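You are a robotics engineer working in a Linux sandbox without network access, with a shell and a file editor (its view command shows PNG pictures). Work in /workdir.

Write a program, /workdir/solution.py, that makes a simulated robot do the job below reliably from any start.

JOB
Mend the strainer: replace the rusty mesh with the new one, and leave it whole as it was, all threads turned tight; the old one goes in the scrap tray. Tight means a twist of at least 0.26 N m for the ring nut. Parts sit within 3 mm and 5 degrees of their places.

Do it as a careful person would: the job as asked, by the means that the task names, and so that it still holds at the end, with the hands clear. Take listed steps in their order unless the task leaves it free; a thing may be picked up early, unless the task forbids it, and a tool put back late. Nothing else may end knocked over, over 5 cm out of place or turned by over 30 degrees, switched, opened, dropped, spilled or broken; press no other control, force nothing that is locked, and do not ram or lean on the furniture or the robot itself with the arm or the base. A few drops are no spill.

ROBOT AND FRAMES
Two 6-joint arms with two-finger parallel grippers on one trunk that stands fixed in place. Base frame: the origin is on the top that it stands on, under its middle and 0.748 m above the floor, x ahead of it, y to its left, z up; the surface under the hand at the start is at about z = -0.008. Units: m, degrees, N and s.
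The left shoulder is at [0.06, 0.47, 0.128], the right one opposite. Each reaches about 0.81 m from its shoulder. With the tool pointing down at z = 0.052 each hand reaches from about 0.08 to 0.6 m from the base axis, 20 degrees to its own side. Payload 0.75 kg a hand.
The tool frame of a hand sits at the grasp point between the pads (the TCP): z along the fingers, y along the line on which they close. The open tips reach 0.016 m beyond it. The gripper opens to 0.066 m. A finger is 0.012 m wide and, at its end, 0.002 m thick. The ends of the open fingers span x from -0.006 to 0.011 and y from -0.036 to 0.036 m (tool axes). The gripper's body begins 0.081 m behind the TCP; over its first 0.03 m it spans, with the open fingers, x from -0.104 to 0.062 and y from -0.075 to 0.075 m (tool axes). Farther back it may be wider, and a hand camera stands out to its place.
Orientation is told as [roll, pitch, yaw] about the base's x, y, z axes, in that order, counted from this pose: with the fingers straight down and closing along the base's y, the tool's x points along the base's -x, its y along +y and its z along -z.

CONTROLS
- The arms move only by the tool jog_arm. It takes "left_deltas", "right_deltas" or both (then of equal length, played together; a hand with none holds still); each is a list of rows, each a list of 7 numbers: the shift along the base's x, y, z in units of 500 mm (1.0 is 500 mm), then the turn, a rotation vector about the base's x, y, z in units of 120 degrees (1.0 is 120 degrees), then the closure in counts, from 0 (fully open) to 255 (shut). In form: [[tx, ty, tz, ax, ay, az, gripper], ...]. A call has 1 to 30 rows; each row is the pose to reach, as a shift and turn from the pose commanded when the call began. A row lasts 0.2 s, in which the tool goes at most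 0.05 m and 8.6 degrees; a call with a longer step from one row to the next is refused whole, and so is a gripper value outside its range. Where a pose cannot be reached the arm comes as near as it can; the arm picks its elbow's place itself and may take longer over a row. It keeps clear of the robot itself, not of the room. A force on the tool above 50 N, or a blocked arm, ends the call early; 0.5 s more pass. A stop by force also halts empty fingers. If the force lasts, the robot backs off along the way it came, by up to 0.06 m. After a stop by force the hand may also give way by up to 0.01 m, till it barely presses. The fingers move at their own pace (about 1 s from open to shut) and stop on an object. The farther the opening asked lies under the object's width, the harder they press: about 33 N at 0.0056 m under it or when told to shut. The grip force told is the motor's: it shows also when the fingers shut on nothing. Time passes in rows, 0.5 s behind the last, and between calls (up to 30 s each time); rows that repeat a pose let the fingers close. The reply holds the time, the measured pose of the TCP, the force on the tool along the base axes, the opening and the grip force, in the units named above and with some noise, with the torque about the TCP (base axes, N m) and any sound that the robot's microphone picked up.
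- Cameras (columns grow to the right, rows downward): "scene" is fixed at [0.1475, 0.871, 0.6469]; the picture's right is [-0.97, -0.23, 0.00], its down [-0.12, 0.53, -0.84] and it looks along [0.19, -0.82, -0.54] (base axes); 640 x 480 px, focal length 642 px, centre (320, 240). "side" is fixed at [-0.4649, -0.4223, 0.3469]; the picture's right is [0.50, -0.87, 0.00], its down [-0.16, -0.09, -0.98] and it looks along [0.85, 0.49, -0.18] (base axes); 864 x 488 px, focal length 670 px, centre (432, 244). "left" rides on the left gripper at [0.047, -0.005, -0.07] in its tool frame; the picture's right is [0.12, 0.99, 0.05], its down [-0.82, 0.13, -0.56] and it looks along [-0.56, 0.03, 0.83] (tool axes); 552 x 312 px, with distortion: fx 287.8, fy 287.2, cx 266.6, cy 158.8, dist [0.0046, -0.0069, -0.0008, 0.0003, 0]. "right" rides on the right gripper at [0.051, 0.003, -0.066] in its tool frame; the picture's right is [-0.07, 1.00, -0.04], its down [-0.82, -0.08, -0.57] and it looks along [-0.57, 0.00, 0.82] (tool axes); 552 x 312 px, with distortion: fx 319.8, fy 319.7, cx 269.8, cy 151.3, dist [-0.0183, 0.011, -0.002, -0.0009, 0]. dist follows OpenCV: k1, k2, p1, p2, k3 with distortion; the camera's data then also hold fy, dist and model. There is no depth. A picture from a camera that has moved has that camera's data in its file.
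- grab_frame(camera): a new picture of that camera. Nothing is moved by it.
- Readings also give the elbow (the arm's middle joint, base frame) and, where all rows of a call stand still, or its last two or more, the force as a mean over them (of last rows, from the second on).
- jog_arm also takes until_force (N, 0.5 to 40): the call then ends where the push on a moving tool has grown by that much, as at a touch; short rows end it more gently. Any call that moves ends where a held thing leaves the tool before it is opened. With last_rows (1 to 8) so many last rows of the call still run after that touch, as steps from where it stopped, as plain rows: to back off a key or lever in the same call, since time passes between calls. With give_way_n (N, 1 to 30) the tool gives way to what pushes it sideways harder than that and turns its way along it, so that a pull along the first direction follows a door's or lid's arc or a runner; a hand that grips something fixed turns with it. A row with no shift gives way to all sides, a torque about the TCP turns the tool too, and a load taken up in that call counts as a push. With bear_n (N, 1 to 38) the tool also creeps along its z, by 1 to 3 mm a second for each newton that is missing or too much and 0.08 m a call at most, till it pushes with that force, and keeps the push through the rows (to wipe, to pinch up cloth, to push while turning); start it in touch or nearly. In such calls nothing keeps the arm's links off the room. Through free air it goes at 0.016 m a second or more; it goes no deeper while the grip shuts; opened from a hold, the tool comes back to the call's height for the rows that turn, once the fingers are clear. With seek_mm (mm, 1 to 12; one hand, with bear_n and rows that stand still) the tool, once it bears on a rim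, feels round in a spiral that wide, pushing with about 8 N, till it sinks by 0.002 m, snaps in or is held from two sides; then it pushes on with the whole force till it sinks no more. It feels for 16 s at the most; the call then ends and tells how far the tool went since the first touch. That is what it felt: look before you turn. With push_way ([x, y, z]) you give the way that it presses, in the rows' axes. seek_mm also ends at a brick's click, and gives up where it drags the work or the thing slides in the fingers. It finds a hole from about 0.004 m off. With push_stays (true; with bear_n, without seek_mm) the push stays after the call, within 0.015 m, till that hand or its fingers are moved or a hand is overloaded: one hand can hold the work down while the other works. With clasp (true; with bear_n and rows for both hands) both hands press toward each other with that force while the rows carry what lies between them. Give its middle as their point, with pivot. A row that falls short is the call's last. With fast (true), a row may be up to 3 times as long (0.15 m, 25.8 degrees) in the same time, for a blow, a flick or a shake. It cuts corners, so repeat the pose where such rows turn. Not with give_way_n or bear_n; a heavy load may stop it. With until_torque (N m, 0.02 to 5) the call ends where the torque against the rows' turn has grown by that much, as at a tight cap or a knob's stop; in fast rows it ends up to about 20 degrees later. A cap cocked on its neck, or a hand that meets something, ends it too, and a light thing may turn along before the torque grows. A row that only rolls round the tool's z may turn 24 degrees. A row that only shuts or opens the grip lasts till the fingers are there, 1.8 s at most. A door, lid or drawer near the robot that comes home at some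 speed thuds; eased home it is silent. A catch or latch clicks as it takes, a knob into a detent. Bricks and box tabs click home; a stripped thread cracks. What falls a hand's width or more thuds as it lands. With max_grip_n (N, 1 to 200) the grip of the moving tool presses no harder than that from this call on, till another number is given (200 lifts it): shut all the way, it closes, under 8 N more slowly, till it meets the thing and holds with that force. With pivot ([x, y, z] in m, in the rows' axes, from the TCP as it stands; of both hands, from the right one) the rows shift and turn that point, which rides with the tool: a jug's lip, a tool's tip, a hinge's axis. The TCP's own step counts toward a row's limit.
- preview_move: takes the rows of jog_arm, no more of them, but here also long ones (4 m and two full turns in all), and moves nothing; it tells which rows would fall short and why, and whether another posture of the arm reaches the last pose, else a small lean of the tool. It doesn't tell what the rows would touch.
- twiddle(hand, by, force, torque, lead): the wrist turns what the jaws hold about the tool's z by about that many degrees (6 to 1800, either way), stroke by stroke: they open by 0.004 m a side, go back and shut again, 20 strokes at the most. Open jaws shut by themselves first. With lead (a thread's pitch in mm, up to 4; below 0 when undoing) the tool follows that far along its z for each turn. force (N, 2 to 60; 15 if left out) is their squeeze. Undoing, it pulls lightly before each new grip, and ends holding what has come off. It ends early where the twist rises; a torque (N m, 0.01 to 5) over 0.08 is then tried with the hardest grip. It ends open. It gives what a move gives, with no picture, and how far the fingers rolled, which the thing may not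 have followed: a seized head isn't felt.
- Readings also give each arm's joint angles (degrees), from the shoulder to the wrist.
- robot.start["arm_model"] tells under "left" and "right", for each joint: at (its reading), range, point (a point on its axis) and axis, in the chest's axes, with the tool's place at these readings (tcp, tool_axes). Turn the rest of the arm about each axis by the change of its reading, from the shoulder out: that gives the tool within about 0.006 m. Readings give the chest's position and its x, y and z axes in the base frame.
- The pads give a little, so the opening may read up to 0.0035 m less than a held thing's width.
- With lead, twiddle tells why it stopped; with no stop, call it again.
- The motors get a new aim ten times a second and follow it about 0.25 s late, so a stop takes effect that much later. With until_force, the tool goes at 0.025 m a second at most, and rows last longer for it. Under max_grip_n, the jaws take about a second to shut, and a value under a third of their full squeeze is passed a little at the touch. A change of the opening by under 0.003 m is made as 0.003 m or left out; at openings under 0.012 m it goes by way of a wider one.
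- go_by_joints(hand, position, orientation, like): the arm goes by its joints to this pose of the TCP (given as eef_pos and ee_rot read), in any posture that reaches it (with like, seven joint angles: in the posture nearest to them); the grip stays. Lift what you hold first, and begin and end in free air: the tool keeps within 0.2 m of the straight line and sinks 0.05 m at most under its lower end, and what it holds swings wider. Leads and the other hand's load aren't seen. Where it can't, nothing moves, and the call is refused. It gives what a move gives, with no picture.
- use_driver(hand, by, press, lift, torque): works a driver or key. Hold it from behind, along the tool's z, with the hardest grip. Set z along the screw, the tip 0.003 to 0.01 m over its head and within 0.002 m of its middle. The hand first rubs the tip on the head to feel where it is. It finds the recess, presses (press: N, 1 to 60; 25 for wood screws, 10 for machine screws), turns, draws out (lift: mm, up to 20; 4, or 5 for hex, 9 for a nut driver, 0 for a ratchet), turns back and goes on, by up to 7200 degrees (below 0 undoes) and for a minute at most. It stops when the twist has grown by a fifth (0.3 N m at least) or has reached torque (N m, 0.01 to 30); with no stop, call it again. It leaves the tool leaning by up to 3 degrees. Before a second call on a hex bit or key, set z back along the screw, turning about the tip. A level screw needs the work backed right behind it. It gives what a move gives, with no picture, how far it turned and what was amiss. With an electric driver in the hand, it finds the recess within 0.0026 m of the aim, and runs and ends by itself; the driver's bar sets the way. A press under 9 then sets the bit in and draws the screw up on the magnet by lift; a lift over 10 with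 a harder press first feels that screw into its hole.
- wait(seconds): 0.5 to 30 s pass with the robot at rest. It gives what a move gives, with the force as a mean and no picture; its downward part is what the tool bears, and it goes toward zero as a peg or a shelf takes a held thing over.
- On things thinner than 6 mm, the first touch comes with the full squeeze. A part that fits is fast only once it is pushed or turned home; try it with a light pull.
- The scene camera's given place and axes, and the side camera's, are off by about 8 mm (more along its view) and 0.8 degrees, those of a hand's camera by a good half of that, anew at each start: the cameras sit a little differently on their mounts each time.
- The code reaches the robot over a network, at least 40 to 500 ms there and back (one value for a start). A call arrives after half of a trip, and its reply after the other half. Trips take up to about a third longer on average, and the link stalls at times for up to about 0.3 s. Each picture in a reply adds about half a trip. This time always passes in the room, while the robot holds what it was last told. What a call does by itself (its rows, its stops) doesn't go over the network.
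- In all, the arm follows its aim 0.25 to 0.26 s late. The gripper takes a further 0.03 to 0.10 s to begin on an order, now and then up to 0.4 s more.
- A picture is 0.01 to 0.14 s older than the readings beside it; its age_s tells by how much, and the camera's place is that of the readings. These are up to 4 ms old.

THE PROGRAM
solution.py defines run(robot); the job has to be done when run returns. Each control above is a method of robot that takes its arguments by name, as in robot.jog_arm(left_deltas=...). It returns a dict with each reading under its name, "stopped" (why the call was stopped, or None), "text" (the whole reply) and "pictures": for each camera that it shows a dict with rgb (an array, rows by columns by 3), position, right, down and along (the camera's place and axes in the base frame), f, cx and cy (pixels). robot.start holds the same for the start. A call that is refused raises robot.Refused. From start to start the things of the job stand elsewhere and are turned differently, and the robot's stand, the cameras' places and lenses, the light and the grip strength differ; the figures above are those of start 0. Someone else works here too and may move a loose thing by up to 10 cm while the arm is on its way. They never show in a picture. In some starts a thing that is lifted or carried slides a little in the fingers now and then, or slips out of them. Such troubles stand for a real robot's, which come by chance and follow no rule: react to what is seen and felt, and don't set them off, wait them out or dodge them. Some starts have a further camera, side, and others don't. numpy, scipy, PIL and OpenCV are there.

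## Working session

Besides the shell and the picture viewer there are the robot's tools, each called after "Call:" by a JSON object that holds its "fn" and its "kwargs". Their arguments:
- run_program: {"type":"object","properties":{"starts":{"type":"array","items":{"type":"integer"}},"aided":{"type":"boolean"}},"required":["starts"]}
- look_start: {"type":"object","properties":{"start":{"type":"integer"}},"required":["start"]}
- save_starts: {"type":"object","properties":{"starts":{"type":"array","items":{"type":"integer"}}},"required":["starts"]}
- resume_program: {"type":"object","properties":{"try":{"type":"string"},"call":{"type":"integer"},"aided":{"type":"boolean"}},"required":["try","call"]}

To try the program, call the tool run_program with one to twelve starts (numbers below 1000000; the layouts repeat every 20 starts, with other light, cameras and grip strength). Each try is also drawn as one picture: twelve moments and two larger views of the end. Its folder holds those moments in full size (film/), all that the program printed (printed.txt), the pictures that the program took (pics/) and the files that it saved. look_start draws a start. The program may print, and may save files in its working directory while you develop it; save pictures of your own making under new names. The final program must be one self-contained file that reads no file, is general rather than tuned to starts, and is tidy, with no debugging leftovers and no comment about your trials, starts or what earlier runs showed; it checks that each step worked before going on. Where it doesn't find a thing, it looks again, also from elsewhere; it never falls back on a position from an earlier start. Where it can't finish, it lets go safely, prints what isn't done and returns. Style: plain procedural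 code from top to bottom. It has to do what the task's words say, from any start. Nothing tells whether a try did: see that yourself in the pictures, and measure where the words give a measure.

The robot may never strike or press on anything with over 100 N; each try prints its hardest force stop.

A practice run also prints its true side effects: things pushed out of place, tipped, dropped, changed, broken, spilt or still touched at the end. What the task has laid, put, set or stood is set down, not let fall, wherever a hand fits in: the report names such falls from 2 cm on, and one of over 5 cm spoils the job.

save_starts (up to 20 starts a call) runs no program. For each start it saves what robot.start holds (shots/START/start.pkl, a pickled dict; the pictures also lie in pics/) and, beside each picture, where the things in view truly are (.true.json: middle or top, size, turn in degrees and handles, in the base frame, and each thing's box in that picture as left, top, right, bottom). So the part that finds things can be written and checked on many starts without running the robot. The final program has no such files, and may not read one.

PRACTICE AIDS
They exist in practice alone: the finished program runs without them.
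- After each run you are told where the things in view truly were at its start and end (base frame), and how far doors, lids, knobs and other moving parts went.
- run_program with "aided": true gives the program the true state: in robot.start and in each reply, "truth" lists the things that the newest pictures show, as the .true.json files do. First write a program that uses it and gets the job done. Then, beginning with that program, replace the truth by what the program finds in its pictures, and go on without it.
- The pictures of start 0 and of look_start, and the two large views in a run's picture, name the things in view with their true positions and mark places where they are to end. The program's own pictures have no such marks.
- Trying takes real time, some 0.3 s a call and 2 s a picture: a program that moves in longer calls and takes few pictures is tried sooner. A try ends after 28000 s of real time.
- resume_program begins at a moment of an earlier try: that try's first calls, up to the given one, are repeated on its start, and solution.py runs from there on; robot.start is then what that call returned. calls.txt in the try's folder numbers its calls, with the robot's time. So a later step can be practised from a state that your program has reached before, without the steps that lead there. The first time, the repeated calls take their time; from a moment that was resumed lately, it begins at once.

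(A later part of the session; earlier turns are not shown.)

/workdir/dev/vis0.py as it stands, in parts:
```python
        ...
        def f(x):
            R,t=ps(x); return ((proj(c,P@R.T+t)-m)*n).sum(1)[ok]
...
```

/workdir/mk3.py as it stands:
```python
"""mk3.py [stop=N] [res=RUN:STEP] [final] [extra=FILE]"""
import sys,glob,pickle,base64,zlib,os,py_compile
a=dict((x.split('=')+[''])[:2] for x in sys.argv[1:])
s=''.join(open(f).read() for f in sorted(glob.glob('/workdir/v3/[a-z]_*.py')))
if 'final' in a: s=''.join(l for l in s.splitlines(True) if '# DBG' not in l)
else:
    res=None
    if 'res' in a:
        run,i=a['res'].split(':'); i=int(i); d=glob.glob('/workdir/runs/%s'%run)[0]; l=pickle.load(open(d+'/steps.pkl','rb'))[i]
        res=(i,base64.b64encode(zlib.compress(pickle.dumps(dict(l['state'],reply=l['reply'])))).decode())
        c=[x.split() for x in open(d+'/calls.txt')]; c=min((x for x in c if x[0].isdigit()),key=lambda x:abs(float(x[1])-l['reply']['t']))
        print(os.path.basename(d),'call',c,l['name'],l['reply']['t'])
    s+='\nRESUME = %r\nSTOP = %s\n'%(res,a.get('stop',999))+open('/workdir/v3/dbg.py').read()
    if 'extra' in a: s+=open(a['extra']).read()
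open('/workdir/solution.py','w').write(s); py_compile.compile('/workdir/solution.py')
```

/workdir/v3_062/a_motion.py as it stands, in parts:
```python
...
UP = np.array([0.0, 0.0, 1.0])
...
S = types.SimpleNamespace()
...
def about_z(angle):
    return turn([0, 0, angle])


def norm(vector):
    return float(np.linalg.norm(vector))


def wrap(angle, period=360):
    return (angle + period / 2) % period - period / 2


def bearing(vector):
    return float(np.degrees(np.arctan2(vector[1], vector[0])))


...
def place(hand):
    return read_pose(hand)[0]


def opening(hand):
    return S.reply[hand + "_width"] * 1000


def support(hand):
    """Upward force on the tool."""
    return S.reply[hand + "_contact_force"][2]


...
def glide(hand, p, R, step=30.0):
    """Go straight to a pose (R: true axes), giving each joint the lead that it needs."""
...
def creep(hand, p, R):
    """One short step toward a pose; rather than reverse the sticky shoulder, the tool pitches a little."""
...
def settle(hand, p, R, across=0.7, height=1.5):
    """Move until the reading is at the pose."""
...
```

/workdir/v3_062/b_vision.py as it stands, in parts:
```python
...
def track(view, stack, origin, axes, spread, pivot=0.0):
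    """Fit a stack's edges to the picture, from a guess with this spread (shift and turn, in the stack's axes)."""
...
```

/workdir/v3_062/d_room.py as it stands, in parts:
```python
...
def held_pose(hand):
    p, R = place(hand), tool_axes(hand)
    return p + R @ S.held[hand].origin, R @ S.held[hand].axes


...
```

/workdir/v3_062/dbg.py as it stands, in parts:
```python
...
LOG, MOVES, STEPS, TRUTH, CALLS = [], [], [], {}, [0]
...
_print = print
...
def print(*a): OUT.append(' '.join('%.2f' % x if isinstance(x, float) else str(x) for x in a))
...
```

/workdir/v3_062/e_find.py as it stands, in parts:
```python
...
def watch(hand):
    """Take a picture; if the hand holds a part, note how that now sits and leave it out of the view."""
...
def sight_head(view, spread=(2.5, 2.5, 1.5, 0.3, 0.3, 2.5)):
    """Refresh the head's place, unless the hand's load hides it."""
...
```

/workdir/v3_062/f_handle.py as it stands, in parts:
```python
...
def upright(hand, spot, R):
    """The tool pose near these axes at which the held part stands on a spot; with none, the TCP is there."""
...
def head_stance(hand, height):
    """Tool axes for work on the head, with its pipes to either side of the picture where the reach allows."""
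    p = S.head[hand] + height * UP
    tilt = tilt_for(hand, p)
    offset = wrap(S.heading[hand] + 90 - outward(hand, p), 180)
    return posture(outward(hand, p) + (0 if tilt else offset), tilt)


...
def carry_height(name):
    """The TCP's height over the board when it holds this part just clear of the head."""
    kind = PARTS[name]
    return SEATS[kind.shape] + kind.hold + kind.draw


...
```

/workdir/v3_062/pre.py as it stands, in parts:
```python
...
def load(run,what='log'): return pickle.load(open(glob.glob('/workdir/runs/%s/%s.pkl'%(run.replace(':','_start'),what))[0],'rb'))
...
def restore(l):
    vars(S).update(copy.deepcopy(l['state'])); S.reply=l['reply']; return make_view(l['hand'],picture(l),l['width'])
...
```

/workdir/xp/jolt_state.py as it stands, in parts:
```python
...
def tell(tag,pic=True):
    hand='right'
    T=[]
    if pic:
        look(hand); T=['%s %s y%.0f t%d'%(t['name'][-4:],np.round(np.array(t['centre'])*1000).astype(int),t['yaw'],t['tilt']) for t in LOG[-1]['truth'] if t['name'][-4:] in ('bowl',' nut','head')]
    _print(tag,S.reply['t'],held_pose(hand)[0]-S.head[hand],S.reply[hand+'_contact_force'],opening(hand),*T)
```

```bash
cd /workdir; cat xp/jolt_state.py > xp/jolt3.py; cat >> xp/jolt3.py <<'E'
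def facts():
    T={t['name'][-4:]:t for t in LOG[-1]['truth']}
    h=np.array(T['head']['centre'])*1000
    return h,[(np.array(T[n]['centre'])*1000-h) for n in ('bowl',' nut')],wrap(T[' nut']['yaw']-T['head']['yaw']),T['bowl']['yaw']
def survey():
    hand='right'; R=head_stance(hand,carry_height('bowl')); rnd=np.random.default_rng(1)
    try:
        for k in range(70):
            off=np.r_[rnd.uniform(-1,1,2)*[1.6,1.2]+[0.6,0],0]
            settle(hand,*upright(hand,S.head[hand]+off+62*UP,R),0.7)
            sight_head(watch(hand)); a=facts(); path=[]
            p,Q=upright(hand,S.head[hand]+off+53*UP,R)
            for i in range(9):
                creep(hand,np.r_[p[:2],place(hand)[2]-2],Q); f=held_pose(hand)[0]-S.head[hand]; path.append(f)
                if support(hand)>6 or f[2]<55.3: break
            sight_head(watch(hand)); b=facts()
            print('k',k,'spin %.0f bowl %.0f head %.0f'%(wrap(b[2]-a[2]),wrap(b[3]-a[3]),norm(b[0]-a[0])),'off',off[:2],'before',a[1][0][:2],a[1][1][:2],'after',b[1][0][:2],b[1][1],'path',*[x for x in path[-3:]],support(hand))
            LOG[-1]['note']=(off,a,b,path)
            for i in range(6):
                creep(hand,np.r_[p[:2],place(hand)[2]+3],Q)
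                if support(hand)<-7 or held_pose(hand)[0][2]>S.head[hand][2]+60.5: break
    except Trouble as e: _print(e); tell('after')
    raise SystemError
E
python3 mk3.py extra=xp/jolt3.py
```

```text
(no output)
```

Call:
{"fn": "resume_program", "kwargs": {"try": "062_start6115", "call": 475, "aided": true}}

```text
start 6115: the program ran to its end; ended at 1312 s after 814 calls; force stops 0; side effects: wf bowl is still touched; wf knob is still touched; picture: runs/065_start6115/film.png
truly, at the start (base frame, m): new mesh middle [0.097, -0.242, 0.033], turned -20.0 degrees; swirl plug middle [0.169, -0.026, 0.11], turned -98.0 degrees; strainer bowl middle [0.169, -0.026, 0.103], turned -98.0 degrees; ring nut middle [0.169, -0.026, 0.062], turned -98.0 degrees; drain knob middle [0.169, -0.026, 0.147], turned -98.0 degrees; rusty mesh middle [0.169, -0.026, 0.079], turned -98.0 degrees; scrap top [0.278, -0.201, 0.01], turned 101.0 degrees; folded teal t-shirt middle [0.414, -0.525, 0.033], turned 82.0 degrees; teal t-shirt middle [0.492, -0.249, 0.03], its own corners (two of the hem, then the upper outer ends) [[0.571, -0.256, -0.001], [0.498, -0.254, -0.001], [0.457, -0.145, -0.001], [0.535, -0.333, -0.001]], the middle of its top edge [0.412, -0.214, 0.003], 20% lying open; scrap tray middle [0.278, -0.201, 0.017], turned 101.0 degrees; folded teal t-shirt middle [0.413, -0.519, 0.012], turned 81.0 degrees; linen tray middle [0.414, -0.522, 0.004], turned 82.0 degrees; strainer leaflet middle [0.554, 0.178, 0.13], turned -100.0 degrees; strainer board middle [0.233, -0.035, 0.002], turned -98.0 degrees
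truly, at the end (base frame, m): new mesh middle [0.174, -0.054, 0.079], turned -120.0 degrees; swirl plug middle [0.173, -0.054, 0.11], turned -106.0 degrees; strainer bowl middle [0.173, -0.052, 0.118], turned -112.0 degrees; ring nut middle [0.174, -0.053, 0.076], turned -136.0 degrees; drain knob middle [0.172, -0.052, 0.161], turned -112.0 degrees; rusty mesh middle [0.274, -0.204, 0.037], turned 138.0 degrees; scrap top [0.278, -0.201, 0.01], turned 101.0 degrees; strainer head middle [0.174, -0.055, 0.036], turned -108.0 degrees; strainer board middle [0.233, -0.035, 0.002], turned -98.0 degrees; scrap tray middle [0.278, -0.201, 0.017], turned 101.0 degrees; teal t-shirt middle [0.492, -0.249, 0.03], its own corners (two of the hem, then the upper outer ends) [[0.571, -0.256, -0.001], [0.498, -0.254, -0.001], [0.457, -0.145, -0.001], [0.535, -0.333, -0.001]], the middle of its top edge [0.412, -0.214, 0.003], 20% lying open; sock airer board middle [0.144, -0.022, -0.256], turned -98.0 degrees; strainer leaflet middle [0.554, 0.178, 0.13], turned -100.0 degrees
END  steps 1 t 1312.4 L 140 M 674
```

```bash
cd /workdir; sed 's/  */ /g; s/\. / /g; s/\.\]/]/g; s/\[ /[/g' runs/065_start6115/out.txt | cut -c1-170
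```

```text
#0 survey t 592.50 L 0 M 0
k 0 spin -3 bowl 0 head 1 off [0.6 1.1] before [0 1] [1 0] after [-1 1] [0 0 32] path [1 1.4 57.6] [0.1 1 55 ] 0.90
k 1 spin -3 bowl 0 head 1 off [-0.5 1.1] before [-3 2] [-2 2] after [-2 1] [0 0 32] path [-1.2 1 59.1] [0.1 0.8 57.8] [-0.5 1.6 54.9] -1.10
k 2 spin 8 bowl 0 head 1 off [-0 -0.2] before [-2 0] [-2 1] after [0 -1] [0 0 32] path [0.5 0.7 59.9] [-0.8 -0.9 58 ] [0.8 -1 55.2] 0.40
k 3 spin -3 bowl 0 head 1 off [1.6 -0.2] before [1 0] [3 0] after [0 0] [0 0 32] path [1.3 -0.4 59.1] [1.1 -0.7 57.3] [1.6 -0.1 55.2] 0.70
k 4 spin -3 bowl -3 head 2 off [0.8 -1.1] before [-1 -1] [-1 -1] after [1 -1] [0 0 32] path [1.5 -1.8 56.1] [-1 -1.3 55.4] [0.7 -1.6 53.4] -1.20
k 5 spin -2 bowl 0 head 0 off [1.4 0.1] before [1 0] [2 0] after [1 0] [0 0 32] path [1.3 -0.2 56.8] [1.1 -0.5 55.4] [2.3 -0.2 53.1] 0.90
k 6 spin 2 bowl 0 head 0 off [0.1 0.7] before [0 1] [1 1] after [0 2] [0 0 32] path [-0.6 0.3 56.1] [-0.8 -0.1 56.2] [0.2 1.4 54.8] -1.90
k 7 spin 0 bowl -3 head 0 off [-0 -0.1] before [-1 2] [0 1] after [-1 1] [0 0 32] path [0.8 -0.6 55.9] [-0 0.5 55.8] [-0 0.4 55.2] 0.00
SLID bowl [0.4 4 0.8]
k 8 spin 1 bowl -1 head 2 off [-0.6 -0.2] before [-1 1] [0 4] after [0 -1] [0 0 32] path [-0.9 0.3 59 ] [0 0.7 55.9] [-1 -2.1 50.4] 1.60
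k 9 spin 2 bowl 0 head 1 off [-0.3 -0.6] before [-2 0] [-2 -1] after [0 1] [0 0 32] path [-0.4 -0.8 60.1] [-0.8 -1.2 59.8] [-0 -1.2 55.2] -1.60
k 10 spin -1 bowl 0 head 0 off [1.4 -0.5] before [1 1] [1 0] after [1 1] [0 0 32] path [1.1 -0.5 60.8] [0.4 -1.4 56.3] [1.3 -0.4 54.2] 1.10
k 11 spin 21 bowl -1 head 2 off [0.6 1.2] before [0 2] [0 2] after [-1 -1] [0 0 32] path [-0.1 1.8 61.5] [0.7 1.3 58.2] [0.4 0.4 54.8] 0.90
k 12 spin -33 bowl 1 head 1 off [2.1 0.5] before [1 1] [1 1] after [1 1] [0 0 32] path [2.4 0.4 56.4] [2.4 0.4 56.1] [2.3 0.3 54.2] -1.50
k 13 spin 2 bowl 0 head 0 off [0.7 -0.5] before [1 1] [1 0] after [0 -1] [0 0 32] path [1.1 0.5 57.1] [0.5 -0.3 55.7] [0.4 -1.1 52.5] -0.90
k 14 spin 5 bowl 0 head 1 off [-0.5 1.1] before [-1 1] [-2 1] after [-1 1] [0 0 32] path [-0.4 1.7 57.3] [-0.6 1.7 55.7] [-0.3 1.6 54.6] 6.10
k 15 spin -24 bowl -5 head 0 off [0.7 -0.9] before [0 0] [0 0] after [-2 -1] [0 0 32] path [1.4 -0.3 59 ] [-0.3 -1.8 55.9] [0.3 -1.3 54.5] 1.70
k 16 spin -16 bowl 0 head 5 off [1 0.7] before [0 1] [2 1] after [1 -4] [1 -3 33] path [1.8 0.8 56.1] [1.2 0.6 56.1] [1.7 0.9 55 ] 0.40
k 17 spin 0 bowl 0 head 1 off [1 1] before [0 1] [0 1] after [-1 0] [0 0 32] path [1.5 1 58.4] [0.3 0.5 57.2] [0.6 -0.3 53.5] -0.10
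k 18 spin 1 bowl 0 head 0 off [-0.9 0.1] before [-2 1] [-2 0] after [-2 1] [0 1 33] path [-0.4 -1 55.4] [-1.4 0.2 55.7] [-0.9 0.3 54.4] -0.30
k 19 spin 6 bowl 0 head 1 off [0.5 -1.1] before [-2 0] [-1 0] after [1 1] [0 0 32] path [0.8 -0.7 58.4] [0.9 -0.6 57.2] [0.4 -1 53.9] -1.20
k 20 spin 0 bowl 0 head 0 off [1.1 0.8] before [0 2] [1 1] after [0 1] [0 0 32] path [1.8 0.8 57.5] [0.6 0.2 55.4] [0.8 0.3 53.9] 1.60
k 21 spin -1 bowl 0 head 1 off [0.9 -0.6] before [0 1] [0 0] after [-1 0] [0 0 32] path [0.5 -0.6 58.9] [0.8 -0.2 56.8] [0.6 -1 54.6] -1.10
k 22 spin -62 bowl -2 head 3 off [1.7 0 ] before [0 2] [0 1] after [-2 0] [0 0 32] path [0.8 0.3 56.4] [1 0.9 56 ] [0.6 1.2 55.5] 7.30
k 23 spin 29 bowl -3 head 2 off [0.6 0.6] before [-4 3] [-3 3] after [0 1] [0 0 32] path [0.1 0.4 55.5] [1.1 0.1 55.4] [1.1 0.9 54.3] 1.80
k 24 spin 0 bowl 0 head 0 off [-0.5 0.8] before [0 2] [-1 3] after [-2 1] [0 0 32] path [-0.1 1.2 58 ] [0.4 1.1 55.8] [-1.2 0.8 51.8] 0.10
k 25 spin -3 bowl 2 head 1 off [1.2 0.7] before [-1 2] [-1 2] after [0 0] [0 0 32] path [0.2 0.5 59.1] [1.1 1.2 56 ] [2.3 0.3 54.3] -0.50
k 26 spin 2 bowl 0 head 1 off [-0.4 0.7] before [-2 1] [-1 2] after [-1 1] [1 0 32] path [-0.7 0.5 56.2] [-0.2 -0.1 55.5] [-0.8 1.2 53.3] -2.00
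k 27 spin -28 bowl 1 head 2 off [-0.4 -1 ] before [-1 0] [-2 1] after [3 -1] [0 0 32] path [-0.4 -0.2 57.7] [-0.6 -0.1 57.2] [0.3 -2.2 52.2] -5.40
k 28 spin 3 bowl -4 head 1 off [1.7 0.9] before [4 1] [2 1] after [2 0] [1 -1 34] path [2.1 0.9 58.5] [1.6 1.9 57.5] [1.5 -0.5 54.8] 1.20
k 29 spin 7 bowl 0 head 0 off [1.8 -0.1] before [0 1] [0 1] after [0 -1] [0 0 32] path [1.9 -0.5 61 ] [2.3 1.4 58.9] [0.4 -0.6 54.4] 1.40
k 30 spin -6 bowl 1 head 1 off [-0.1 -1.2] before [-1 0] [-1 -1] after [0 1] [0 0 32] path [0.4 -1.5 56 ] [0.5 -0.2 55.3] [0.3 -0.2 53.6] 4.60
k 31 spin 22 bowl 2 head 1 off [1.1 0.5] before [0 1] [0 2] after [-3 0] [0 0 32] path [1.3 1.1 57.9] [1.1 1.1 55.9] [0.8 0.4 53.5] 1.80
k 32 spin 5 bowl 0 head 1 off [1.7 -0.5] before [-3 0] [0 0] after [0 0] [0 0 32] path [1.8 -0.4 56.2] [1.5 -1 54.8] -3.50
k 33 spin 4 bowl 0 head 1 off [-0.3 0.3] before [-2 1] [-2 1] after [0 0] [0 0 32] path [-0.3 3.3 58.2] [-0.6 1.9 57 ] [-0 0.5 54.9] 0.60
k 34 spin 1 bowl 0 head 1 off [1.6 1.1] before [1 2] [1 2] after [-1 -1] [0 0 32] path [0.8 1.3 59.5] [0.9 0.7 55.6] [0.9 0.7 55 ] -1.60
k 35 spin -15 bowl 0 head 1 off [-0.5 -0 ] before [-2 -1] [-2 -1] after [-1 0] [0 0 32] path [-0.8 0.4 58.4] [-0.3 0.3 57.3] [-1.2 -0.3 55.2] 0.70
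k 36 spin 14 bowl 0 head 0 off [1.9 -0.2] before [0 0] [0 0] after [1 0] [0 0 32] path [1.6 0.6 59.6] [1.1 -0.1 57.4] [1.8 -0.5 54.9] -1.40
k 37 spin 0 bowl 0 head 3 off [0.9 -1.1] before [0 -1] [0 -1] after [3 0] [0 0 32] path [1.6 -1.1 59.5] [-0.8 -1.6 55.3] [0.6 -1.1 55.2] -0.70
k 38 spin -12 bowl 0 head 1 off [1.2 1 ] before [4 2] [1 2] after [-1 0] [0 0 32] path [0.6 1.1 56 ] [0.9 1.3 55.7] [0.2 1.1 52.5] 1.30
k 39 spin 7 bowl 0 head 2 off [1.6 0.9] before [-1 3] [0 1] after [-1 1] [0 0 32] path [1.7 0.6 55.4] [1.3 1 55 ] -0.90
k 40 spin -1 bowl 0 head 0 off [1.1 -0.6] before [-2 1] [-1 1] after [-1 -1] [0 0 32] path [1.8 -1.4 59.3] [0.6 -0.2 57.8] [1 -0.4 55 ] 0.90
k 41 spin -20 bowl -1 head 3 off [1.5 -0.7] before [-1 0] [-1 0] after [-1 1] [0 0 32] path [1.2 -1.3 58.4] [1.9 0.1 57.3] [1.7 -0.7 54.5] 1.70
k 42 spin 6 bowl 0 head 2 off [1.7 -1 ] before [-1 1] [-1 1] after [-1 2] [0 0 32] path [0.7 0.9 60.8] [1.9 -2.5 57.6] [1.9 -1.7 55.3] -1.50
k 43 spin -7 bowl 0 head 1 off [1.6 -0.8] before [0 0] [1 0] after [0 0] [0 0 32] path [1.5 -0.6 59.7] [1.1 -1.3 57.4] [1.6 -1 55.2] -0.20
k 44 spin 1 bowl 1 head 2 off [0.2 -0.4] before [-1 0] [-1 0] after [0 0] [0 0 32] path [-0.7 -0.5 56.6] [1 -0.5 56 ] [1 -1.1 54.8] -2.40
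k 45 spin -16 bowl -1 head 1 off [1.2 -0.8] before [0 0] [-1 0] after [0 1] [0 0 32] path [0.6 -1 58.8] [0.6 -1.4 57.3] [1.1 0 55.2] 1.10
k 46 spin -8 bowl 0 head 1 off [0.3 -1.2] before [-1 0] [-2 0] after [-1 1] [0 0 32] path [-0.2 -1.7 58.1] [0.4 -1.7 55.7] [0.6 -0.7 54.5] 0.70
k 47 spin 0 bowl 0 head 1 off [-0.2 -0.2] before [-1 1] [0 2] after [-1 0] [0 0 32] path [0.3 -1.1 56.1] [0.4 -0.4 55.8] [-0.1 0.2 54.6] 1.10
k 48 spin -2 bowl 1 head 1 off [-0.7 0.3] before [-2 0] [-2 1] after [-1 1] [0 0 32] path [-2 -0.5 59.5] [-1.4 0 56 ] [-0.4 0.5 53.7] 1.20
k 49 spin 3 bowl 0 head 0 off [0.2 0.5] before [-3 1] [-1 1] after [0 0] [0 0 32] path [0.4 -0.5 57.1] [0.8 1.3 56.6] [0.3 0.3 55.3] -1.00
k 50 spin 2 bowl 1 head 1 off [1.1 -0.2] before [-1 1] [0 1] after [-1 0] [0 0 32] path [0.8 -0.4 57.1] [0.8 0 56.6] [1.2 -0 52.4] -2.30
k 51 spin -3 bowl 0 head 0 off [1.8 0.3] before [-1 1] [1 1] after [1 0] [0 0 32] path [1.9 0.6 56 ] [1.7 -0.1 55.2] -0.90
k 52 spin 3 bowl 1 head 3 off [1.6 -0.4] before [1 1] [1 0] after [-2 0] [0 0 32] path [2.3 -0.4 59.3] [2.2 0.3 57.4] [1.4 -0.6 53.7] 3.10
k 53 spin -8 bowl 0 head 3 off [0.7 -0.7] before [-3 -1] [1 -1] after [-1 2] [0 1 32] path [1.5 -2.1 57.7] [0.1 -1.1 56.3] [1.3 -0.3 54.4] -1.00
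k 54 spin 4 bowl 0 head 1 off [2.2 -0.6] before [0 0] [1 0] after [0 1] [0 0 32] path [2.5 -1.5 58.3] [1.8 0.4 55.4] [1.9 -0.1 53.4] 1.40
k 55 spin 3 bowl 1 head 2 off [-0.2 -1 ] before [-1 -1] [-1 0] after [1 -1] [0 0 32] path [0.7 -1 59.5] [-1.5 -1 55.8] [0.3 -1.2 54.9] 1.70
k 56 spin -65 bowl -3 head 3 off [-0.2 0.6] before [-1 0] [0 1] after [-2 2] [0 0 32] path [-0 1.1 59.1] [0.3 -0.7 55.5] [0.3 -0.4 53.9] 2.10
k 57 spin 0 bowl 1 head 1 off [1.2 -0.9] before [-2 0] [0 -1] after [0 1] [0 0 32] path [0.6 -0.2 57.4] [1.5 -1 55.4] [1.5 -0.8 55.3] -1.80
k 58 spin -4 bowl -1 head 1 off [0.2 -0.2] before [-1 1] [0 2] after [-2 0] [0 0 32] path [1.4 -0.6 58 ] [0.7 0.9 56.9] [-0.4 -0.2 54.8] -1.20
k 59 spin 0 bowl 0 head 0 off [1.1 -0.1] before [-2 -1] [-1 -1] after [0 0] [0 0 32] path [0.8 0.8 58.8] [1.4 0.8 58 ] [1.3 -1.2 54.1] -1.60
k 60 spin -2 bowl 0 head 1 off [0.9 0.8] before [0 0] [0 0] after [-1 0] [0 0 32] path [-0.2 0.6 58 ] [0.9 0.3 55.3] -2.40
k 61 spin 1 bowl 0 head 1 off [1.3 -0.3] before [-2 0] [-1 0] after [0 0] [0 0 32] path [0.6 0.1 59.7] [0.9 -0.4 57.8] [1.5 -1 55 ] -0.70
k 62 spin 1 bowl 0 head 2 off [0.4 -0.3] before [0 0] [-1 0] after [0 1] [0 0 32] path [-0.4 0.6 60.7] [0.4 -1.3 58.1] [0.6 -1 55 ] -0.70
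k 63 spin 12 bowl 0 head 1 off [-0.6 -0.7] before [-2 0] [-2 -1] after [-1 0] [0 0 32] path [-0.2 -0.9 59 ] [0.5 0.8 56.8] [0.2 -0.1 54.9] 1.20
k 64 spin -6 bowl 0 head 4 off [-0.1 -0.4] before [-2 0] [-1 0] after [0 0] [0 0 32] path [-0.4 0.4 58.4] [-0.2 -0.5 55.8] [-0.4 -0.7 54.5] 0.20
k 65 spin -4 bowl 1 head 1 off [0 0.2] before [-1 1] [-2 1] after [-1 1] [0 0 32] path [-0 -0.1 59.6] [0.6 -1.5 55.5] [0.5 0.1 54.9] 1.60
k 66 spin 21 bowl 0 head 1 off [2.1 0.7] before [1 2] [2 1] after [-1 0] [0 0 32] path [0.8 1.8 59.2] [2 2.2 58.4] [2.5 -0.6 54.2] 1.20
k 67 spin 36 bowl 1 head 1 off [1.5 0.6] before [-1 0] [-1 -1] after [-1 1] [0 1 32] path [2.3 -0.4 57.9] [1.9 1 56.4] [1.8 1 54.7] 0.20
k 68 spin 4 bowl 0 head 2 off [0.9 1 ] before [-1 2] [-1 1] after [-2 0] [0 0 32] path [1.5 0.8 59 ] [0.7 1 56.4] [0.7 1.1 54.9] 1.00
k 69 spin 4 bowl 1 head 1 off [1.2 0 ] before [-1 0] [0 0] after [0 2] [0 0 32] path [0.1 -0.7 58.5] [0.6 -0.3 55.7] [1.8 0.1 54.9] 1.40
END 
```

```bash
cd /workdir; cat xp/jolt_state.py > xp/jolt4.py; cat >> xp/jolt4.py <<'E'
def facts():
    T={t['name'][-4:]:t for t in LOG[-1]['truth']}
    h=np.array(T['head']['centre'])*1000
    return h,[(np.array(T[n]['centre'])*1000-h) for n in ('bowl',' nut')],wrap(T[' nut']['yaw']-T['head']['yaw']),T['bowl']['yaw']
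def survey():
    hand='right'; R=head_stance(hand,carry_height('bowl')); rnd=np.random.default_rng(1)
    S.reply=S.robot.jog_arm(right_deltas=[[0]*6+[255]]*3,max_grip_n=8)
    _print(S.reply['right_gripper_force'],opening(hand))
    try:
        for k in range(50):
            off=np.r_[rnd.uniform(-1,1,2)*[1.6,1.2]+[0.6,0],0]
            settle(hand,*upright(hand,S.head[hand]+off+62*UP,R),0.7)
            sight_head(watch(hand)); a=facts(); path=[]
            p,Q=upright(hand,S.head[hand]+off+53*UP,R)
            for i in range(9):
                creep(hand,np.r_[p[:2],place(hand)[2]-2],Q); f=held_pose(hand)[0]-S.head[hand]; path.append(f)
                if support(hand)>6 or f[2]<55.3: break
            sight_head(watch(hand)); b=facts()
            LOG[-1]['note']=(off,a,b,path)
            for i in range(6):
                creep(hand,np.r_[p[:2],place(hand)[2]+3],Q)
                if support(hand)<-7 or held_pose(hand)[0][2]>S.head[hand][2]+60.5: break
    except Trouble as e: _print(e); tell('after')
    _print(S.reply['right_gripper_force'],opening(hand),S.held[hand].origin)
    raise SystemError
E
cat > jl.py <<'E'
exec(open('/workdir/v3/pre.py').read())
for r in sys.argv[1:]:
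    N=[l['note'] for l in load(r) if 'note' in l]
    q=lambda x:np.percentile(np.abs(x),[50,75,90,100])
    print(r,len(N),'spin',q([wrap(b[2]-a[2]) for _,a,b,_ in N]),'bowl yaw',q([wrap(b[3]-a[3]) for _,a,b,_ in N]),'head',q([norm(b[0]-a[0]) for _,a,b,_ in N]),'\n   bowl off before',q([norm(a[1][0][:2]) for _,a,b,_ in N]),'after',q([norm(b[1][0][:2]) for _,a,b,_ in N]),'ring z',q([b[1][1][2] for _,a,b,_ in N]),'bowl z',q([b[1][0][2] for _,a,b,_ in N]))
E
python3 mk3.py extra=xp/jolt4.py
```

```text
(no output)
```

Call:
{"fn": "resume_program", "kwargs": {"try": "062_start6115", "call": 475, "aided": true}}

```text
start 6115: the program ran to its end; ended at 1102 s after 573 calls; force stops 0; side effects: wf knob is still touched; picture: runs/066_start6115/film.png
truly, at the start (base frame, m): new mesh middle [0.097, -0.242, 0.033], turned -20.0 degrees; swirl plug middle [0.169, -0.026, 0.11], turned -98.0 degrees; strainer bowl middle [0.169, -0.026, 0.103], turned -98.0 degrees; ring nut middle [0.169, -0.026, 0.062], turned -98.0 degrees; drain knob middle [0.169, -0.026, 0.147], turned -98.0 degrees; rusty mesh middle [0.169, -0.026, 0.079], turned -98.0 degrees; scrap top [0.278, -0.201, 0.01], turned 101.0 degrees; folded teal t-shirt middle [0.414, -0.525, 0.033], turned 82.0 degrees; teal t-shirt middle [0.492, -0.249, 0.03], its own corners (two of the hem, then the upper outer ends) [[0.571, -0.256, -0.001], [0.498, -0.254, -0.001], [0.457, -0.145, -0.001], [0.535, -0.333, -0.001]], the middle of its top edge [0.412, -0.214, 0.003], 20% lying open; scrap tray middle [0.278, -0.201, 0.017], turned 101.0 degrees; folded teal t-shirt middle [0.413, -0.519, 0.012], turned 81.0 degrees; linen tray middle [0.414, -0.522, 0.004], turned 82.0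 degrees; strainer leaflet middle [0.554, 0.178, 0.13], turned -100.0 degrees; strainer board middle [0.233, -0.035, 0.002], turned -98.0 degrees
truly, at the end (base frame, m): new mesh middle [0.171, -0.042, 0.079], turned -76.0 degrees; swirl plug middle [0.171, -0.043, 0.11], turned -62.0 degrees; strainer bowl middle [0.169, -0.042, 0.114], turned -82.0 degrees; ring nut middle [0.171, -0.043, 0.072], turned -112.0 degrees; drain knob middle [0.169, -0.041, 0.157], turned -82.0 degrees; rusty mesh middle [0.274, -0.204, 0.037], turned 138.0 degrees; scrap top [0.278, -0.201, 0.01], turned 101.0 degrees; strainer head middle [0.171, -0.042, 0.036], turned -104.0 degrees; strainer board middle [0.233, -0.035, 0.002], turned -98.0 degrees; scrap tray middle [0.278, -0.201, 0.017], turned 101.0 degrees; sock airer board middle [0.144, -0.022, -0.256], turned -98.0 degrees; teal t-shirt middle [0.492, -0.249, 0.03], its own corners (two of the hem, then the upper outer ends) [[0.571, -0.256, -0.001], [0.498, -0.254, -0.001], [0.457, -0.145, -0.001], [0.535, -0.333, -0.001]], the middle of its top edge [0.412, -0.214, 0.003], 20% lying open; strainer leaflet middle [0.554, 0.178, 0.13], turned -100.0 degrees
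8.3 38.4
6.5 38.4 [24.2  0.7 51.6]
END  steps 1 t 1102.2 L 100 M 472
```

```bash
cd /workdir; python3 jl.py 065:6115 066:6115
```

```text
065:6115 70 spin [ 3.5  8.  22.2 65. ] bowl yaw [0. 1. 2. 5.] head [1.  2.  2.8 5. ] 
   bowl off before [1.4 2.2 3.  5. ] after [1.4 1.9 2.2 4.1] ring z [32. 32. 32. 34.] bowl z [72. 73. 73. 76.]
066:6115 50 spin [ 3.  10.  28.5 73. ] bowl yaw [0.  1.  2.2 5. ] head [1.  1.4 3.2 5.1] 
   bowl off before [2.  2.2 2.9 6.1] after [1.  1.4 2.8 4.5] ring z [32. 32. 33. 34.] bowl z [72.  72.8 73.  74. ]
```

```bash
cd /workdir; cat xp/jolt_state.py > xp/jolt5.py; cat >> xp/jolt5.py <<'E'
def facts():
    T={t['name'][-4:]:t for t in LOG[-1]['truth']}
    h=np.array(T['head']['centre'])*1000
    return h,[(np.array(T[n]['centre'])*1000-h) for n in ('bowl',' nut')],wrap(T[' nut']['yaw']-T['head']['yaw']),T['bowl']['yaw']
def survey():
    hand='right'; R=head_stance(hand,carry_height('bowl'))
    try:
        for k in range(80):
            glide(hand,*upright(hand,S.head[hand]+76*UP,R),10)
            settle(hand,*upright(hand,S.head[hand]+68*UP,R),0.7)
            sight_head(watch(hand)); a=facts(); path=[]
            p,Q=upright(hand,S.head[hand]+53*UP,R)
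            if k%2:
                creep(hand,p,Q); path.append(np.r_[held_pose(hand)[0]-S.head[hand],support(hand)])
            for i in range(12):
                if support(hand)>6 or held_pose(hand)[0][2]-S.head[hand][2]<55: break
                creep(hand,np.r_[p[:2],place(hand)[2]-2],Q); path.append(np.r_[held_pose(hand)[0]-S.head[hand],support(hand)])
            sight_head(watch(hand)); b=facts()
            LOG[-1]['note']=(k%2,a,b,path)
    except Trouble as e: _print(k,e); tell('after')
    _print(S.reply['right_gripper_force'],opening(hand),S.held[hand].origin)
    raise SystemError
E
cat > jl.py <<'E'
exec(open('/workdir/v3/pre.py').read())
for r in sys.argv[1:]:
  A=[l['note'] for l in load(r) if 'note' in l]
  for mode in sorted({n[0] for n in A}):
    N=[n for n in A if n[0]==mode]
    q=lambda x:np.percentile(np.abs(x),[50,75,90,100])
    print(r,mode,len(N),'spin',q([wrap(b[2]-a[2]) for _,a,b,_ in N]),'bowl yaw',q([wrap(b[3]-a[3]) for _,a,b,_ in N]),'head',q([norm(b[0]-a[0]) for _,a,b,_ in N]),'\n   bowl off before',q([norm(a[1][0][:2]) for _,a,b,_ in N]),'after',q([norm(b[1][0][:2]) for _,a,b,_ in N]),'ring z',q([b[1][1][2] for _,a,b,_ in N]),'bowl z',q([b[1][0][2] for _,a,b,_ in N]))
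    if mode: print(*[n[3][0] for n in N[:16]])
E
python3 mk3.py extra=xp/jolt5.py
```

```text
(no output)
```

Call:
{"fn": "resume_program", "kwargs": {"try": "062_start6115", "call": 475, "aided": true}}

```text
start 6115: the program ran to its end; ended at 1275 s after 725 calls; force stops 0; side effects: wf head was pushed out of place; wf bowl is still touched; wf knob is still touched; picture: runs/067_start6115/film.png
truly, at the start (base frame, m): new mesh middle [0.097, -0.242, 0.033], turned -20.0 degrees; swirl plug middle [0.169, -0.026, 0.11], turned -98.0 degrees; strainer bowl middle [0.169, -0.026, 0.103], turned -98.0 degrees; ring nut middle [0.169, -0.026, 0.062], turned -98.0 degrees; drain knob middle [0.169, -0.026, 0.147], turned -98.0 degrees; rusty mesh middle [0.169, -0.026, 0.079], turned -98.0 degrees; scrap top [0.278, -0.201, 0.01], turned 101.0 degrees; folded teal t-shirt middle [0.414, -0.525, 0.033], turned 82.0 degrees; teal t-shirt middle [0.492, -0.249, 0.03], its own corners (two of the hem, then the upper outer ends) [[0.571, -0.256, -0.001], [0.498, -0.254, -0.001], [0.457, -0.145, -0.001], [0.535, -0.333, -0.001]], the middle of its top edge [0.412, -0.214, 0.003], 20% lying open; scrap tray middle [0.278, -0.201, 0.017], turned 101.0 degrees; folded teal t-shirt middle [0.413, -0.519, 0.012], turned 81.0 degrees; linen tray middle [0.414, -0.522, 0.004], turned 82.0 degrees; strainer leaflet middle [0.554, 0.178, 0.13], turned -100.0 degrees; strainer board middle [0.233, -0.035, 0.002], turned -98.0 degrees
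truly, at the end (base frame, m): new mesh middle [0.082, -0.272, 0.08], turned 154.0 degrees; swirl plug middle [0.082, -0.271, 0.11], turned 168.0 degrees; strainer bowl middle [0.081, -0.27, 0.11], turned -116.0 degrees; ring nut middle [0.082, -0.269, 0.069], turned 19.0 degrees; drain knob middle [0.08, -0.271, 0.154], turned -116.0 degrees; rusty mesh middle [0.273, -0.203, 0.037], turned 138.0 degrees; scrap top [0.278, -0.201, 0.01], turned 101.0 degrees; strainer head middle [0.083, -0.27, 0.036], turned -129.0 degrees; scrap tray middle [0.278, -0.201, 0.017], turned 101.0 degrees; strainer board middle [0.233, -0.035, 0.002], turned -98.0 degrees; strainer leaflet middle [0.554, 0.178, 0.13], turned -100.0 degrees; teal t-shirt middle [0.492, -0.249, 0.03], its own corners (two of the hem, then the upper outer ends) [[0.571, -0.256, -0.001], [0.498, -0.254, -0.001], [0.457, -0.145, -0.001], [0.535, -0.333, -0.001]], the middle of its top edge [0.412, -0.214, 0.003], 20% lying open; folded teal t-shirt middle [0.414, -0.525, 0.033], turned 82.0 degrees; folded teal t-shirt middle [0.413, -0.519, 0.012], turned 81.0 degrees; linen tray middle [0.414, -0.522, 0.004], turned 82.0 degrees
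29.2 36.8 [-14.6  -1.8  55.8]
END  steps 1 t 1274.7 L 160 M 565
```

```bash
cd /workdir; python3 jl.py 067:6115
```

```text
067:6115 0 40 spin [ 2.   5.  16.6 60. ] bowl yaw [0. 1. 1. 8.] head [1.  1.4 2.2 3. ] 
   bowl off before [4.  4.2 5.  5.4] after [1.  1.4 1.4 5. ] ring z [32. 32. 32. 33.] bowl z [71. 72. 73. 74.]
067:6115 1 40 spin [ 3.   7.  10.2 25. ] bowl yaw [0. 1. 1. 4.] head [0.5 1.  2.2 3.6] 
   bowl off before [3.1 3.2 4.  4.1] after [1.  1.4 2.2 3.2] ring z [32. 32. 32. 33.] bowl z [70.  71.  71.1 74. ]
[-2.1  2.7 54.3 -0.4] [-0.8  0.4 52.1  1.5] [-0.2 -0.1 53.6  1.3] [-0.   0.8 53.2 -0.2] [ 0.1  1.3 53.3  1. ] [-0.2  0.1 52.7  0.6] [ 0.3 -0.3 52.6  0.4] [-1.1 -0.3 54.4  0.9] [ 0.  -0.4 53.9  0.7] [-1.4  1.4 52.6  1.3] [-1.4  1.  53.3  1. ] [-0.3  0.2 53.5  2.2] [-0.   0.1 55.4  2. ] [ 0.4  0.5 52.7  0.7] [ 0.1  0.5 53.6  1.9] [-0.2  0.5 55.   0.4]
```

```bash
cd /workdir; cat > /tmp/a.py <<'E'
exec(open('/workdir/v3/pre.py').read())
import time
L=load('062:6007')
for i in (113,114,115,116,117,118,119,129,131):
    l=L[i]; v=restore(l); h=v.hand
    print(i,l['tag'].split('/')[-2],'prior %.0f'%(S.heading[h]-S.first_heading),['%.2f@%.0f'%(f['score'],bearing(f['axes'][:,0])-S.first_heading) for f in l['fits']][:3],end=' ')
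    t=time.time()
    fs=[track(v,S.stack,S.head[h],about_z(S.heading[h]+a),(3,3,1.5,.5,.5,5),60) for a in range(-36,37,12)]
    print(*['%.2f@%.0f'%(f.score,bearing(f.axes[:,0])-S.first_heading) for f in fs],'%.2fs'%(time.time()-t))
# heading error over all swivel looks
E=[]
for d in sorted(glob.glob('runs/05[03]_*/log.pkl')+glob.glob('runs/062_*/log.pkl')):
    L=pickle.load(open(d,'rb')); y0=[t['yaw'] for l in L[:4] for t in l['truth'] if 'head' in t['name']][0]
    for l,n in zip(L,L[1:]):
        y=[t['yaw'] for t in l['truth'] if 'head' in t['name']]
        if 'swivel' in l['tag'] and y: E.append(wrap(n['state']['heading'][l['hand']]-n['state']['first_heading']-y[0]+y0,180))
print(len(E),np.percentile(E,[0,1,5,50,95,99,100]))
E
python3 /tmp/a.py; python3 see.py 062:6007 115,119 1.2 2
```

```text
113 swivel prior -2 ['0.35@-3'] 0.24@-47 0.26@-28 0.35@-4 0.35@-3 0.32@4 0.31@21 0.28@35 0.32s
114 hover prior -3 ['0.34@-3'] 0.22@-39 0.23@-29 0.35@-4 0.34@-3 0.34@-3 0.31@19 0.30@29 0.28s
115 swivel prior -3 ['0.32@1'] 0.23@-44 0.34@-24 0.34@-24 0.32@1 0.31@6 0.30@20 0.31@27 0.31s
116 hover prior 1 ['0.31@2'] 0.23@-44 0.35@-24 0.35@-24 0.29@5 0.31@13 0.30@25 0.30@37 0.31s
117 swivel prior 2 ['0.30@5'] 0.33@-24 0.33@-24 0.30@-8 0.30@5 0.29@20 0.32@23 0.27@35 0.30s
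118 hover prior 5 ['0.31@6'] 0.32@-24 0.32@-24 0.29@-1 0.31@6 0.29@19 0.29@26 0.26@46 0.30s
119 swivel prior 6 ['0.26@9', '0.25@-26', '0.32@-26'] 0.32@-26 0.32@-26 0.24@-7 0.26@9 0.28@20 0.29@35 0.29@40 0.32s
129 swivel prior -26 ['0.35@-27'] 0.30@-64 0.33@-50 0.32@-39 0.35@-27 0.35@-27 0.25@-3 0.23@8 0.29s
131 swivel prior -27 ['0.33@-26'] 0.23@-73 0.22@-49 0.20@-39 0.33@-26 0.33@-26 0.20@-6 0.21@12 0.34s
445 [-6.9 -2.2 -1.4  0.1  2.1  2.9 28.6]
```

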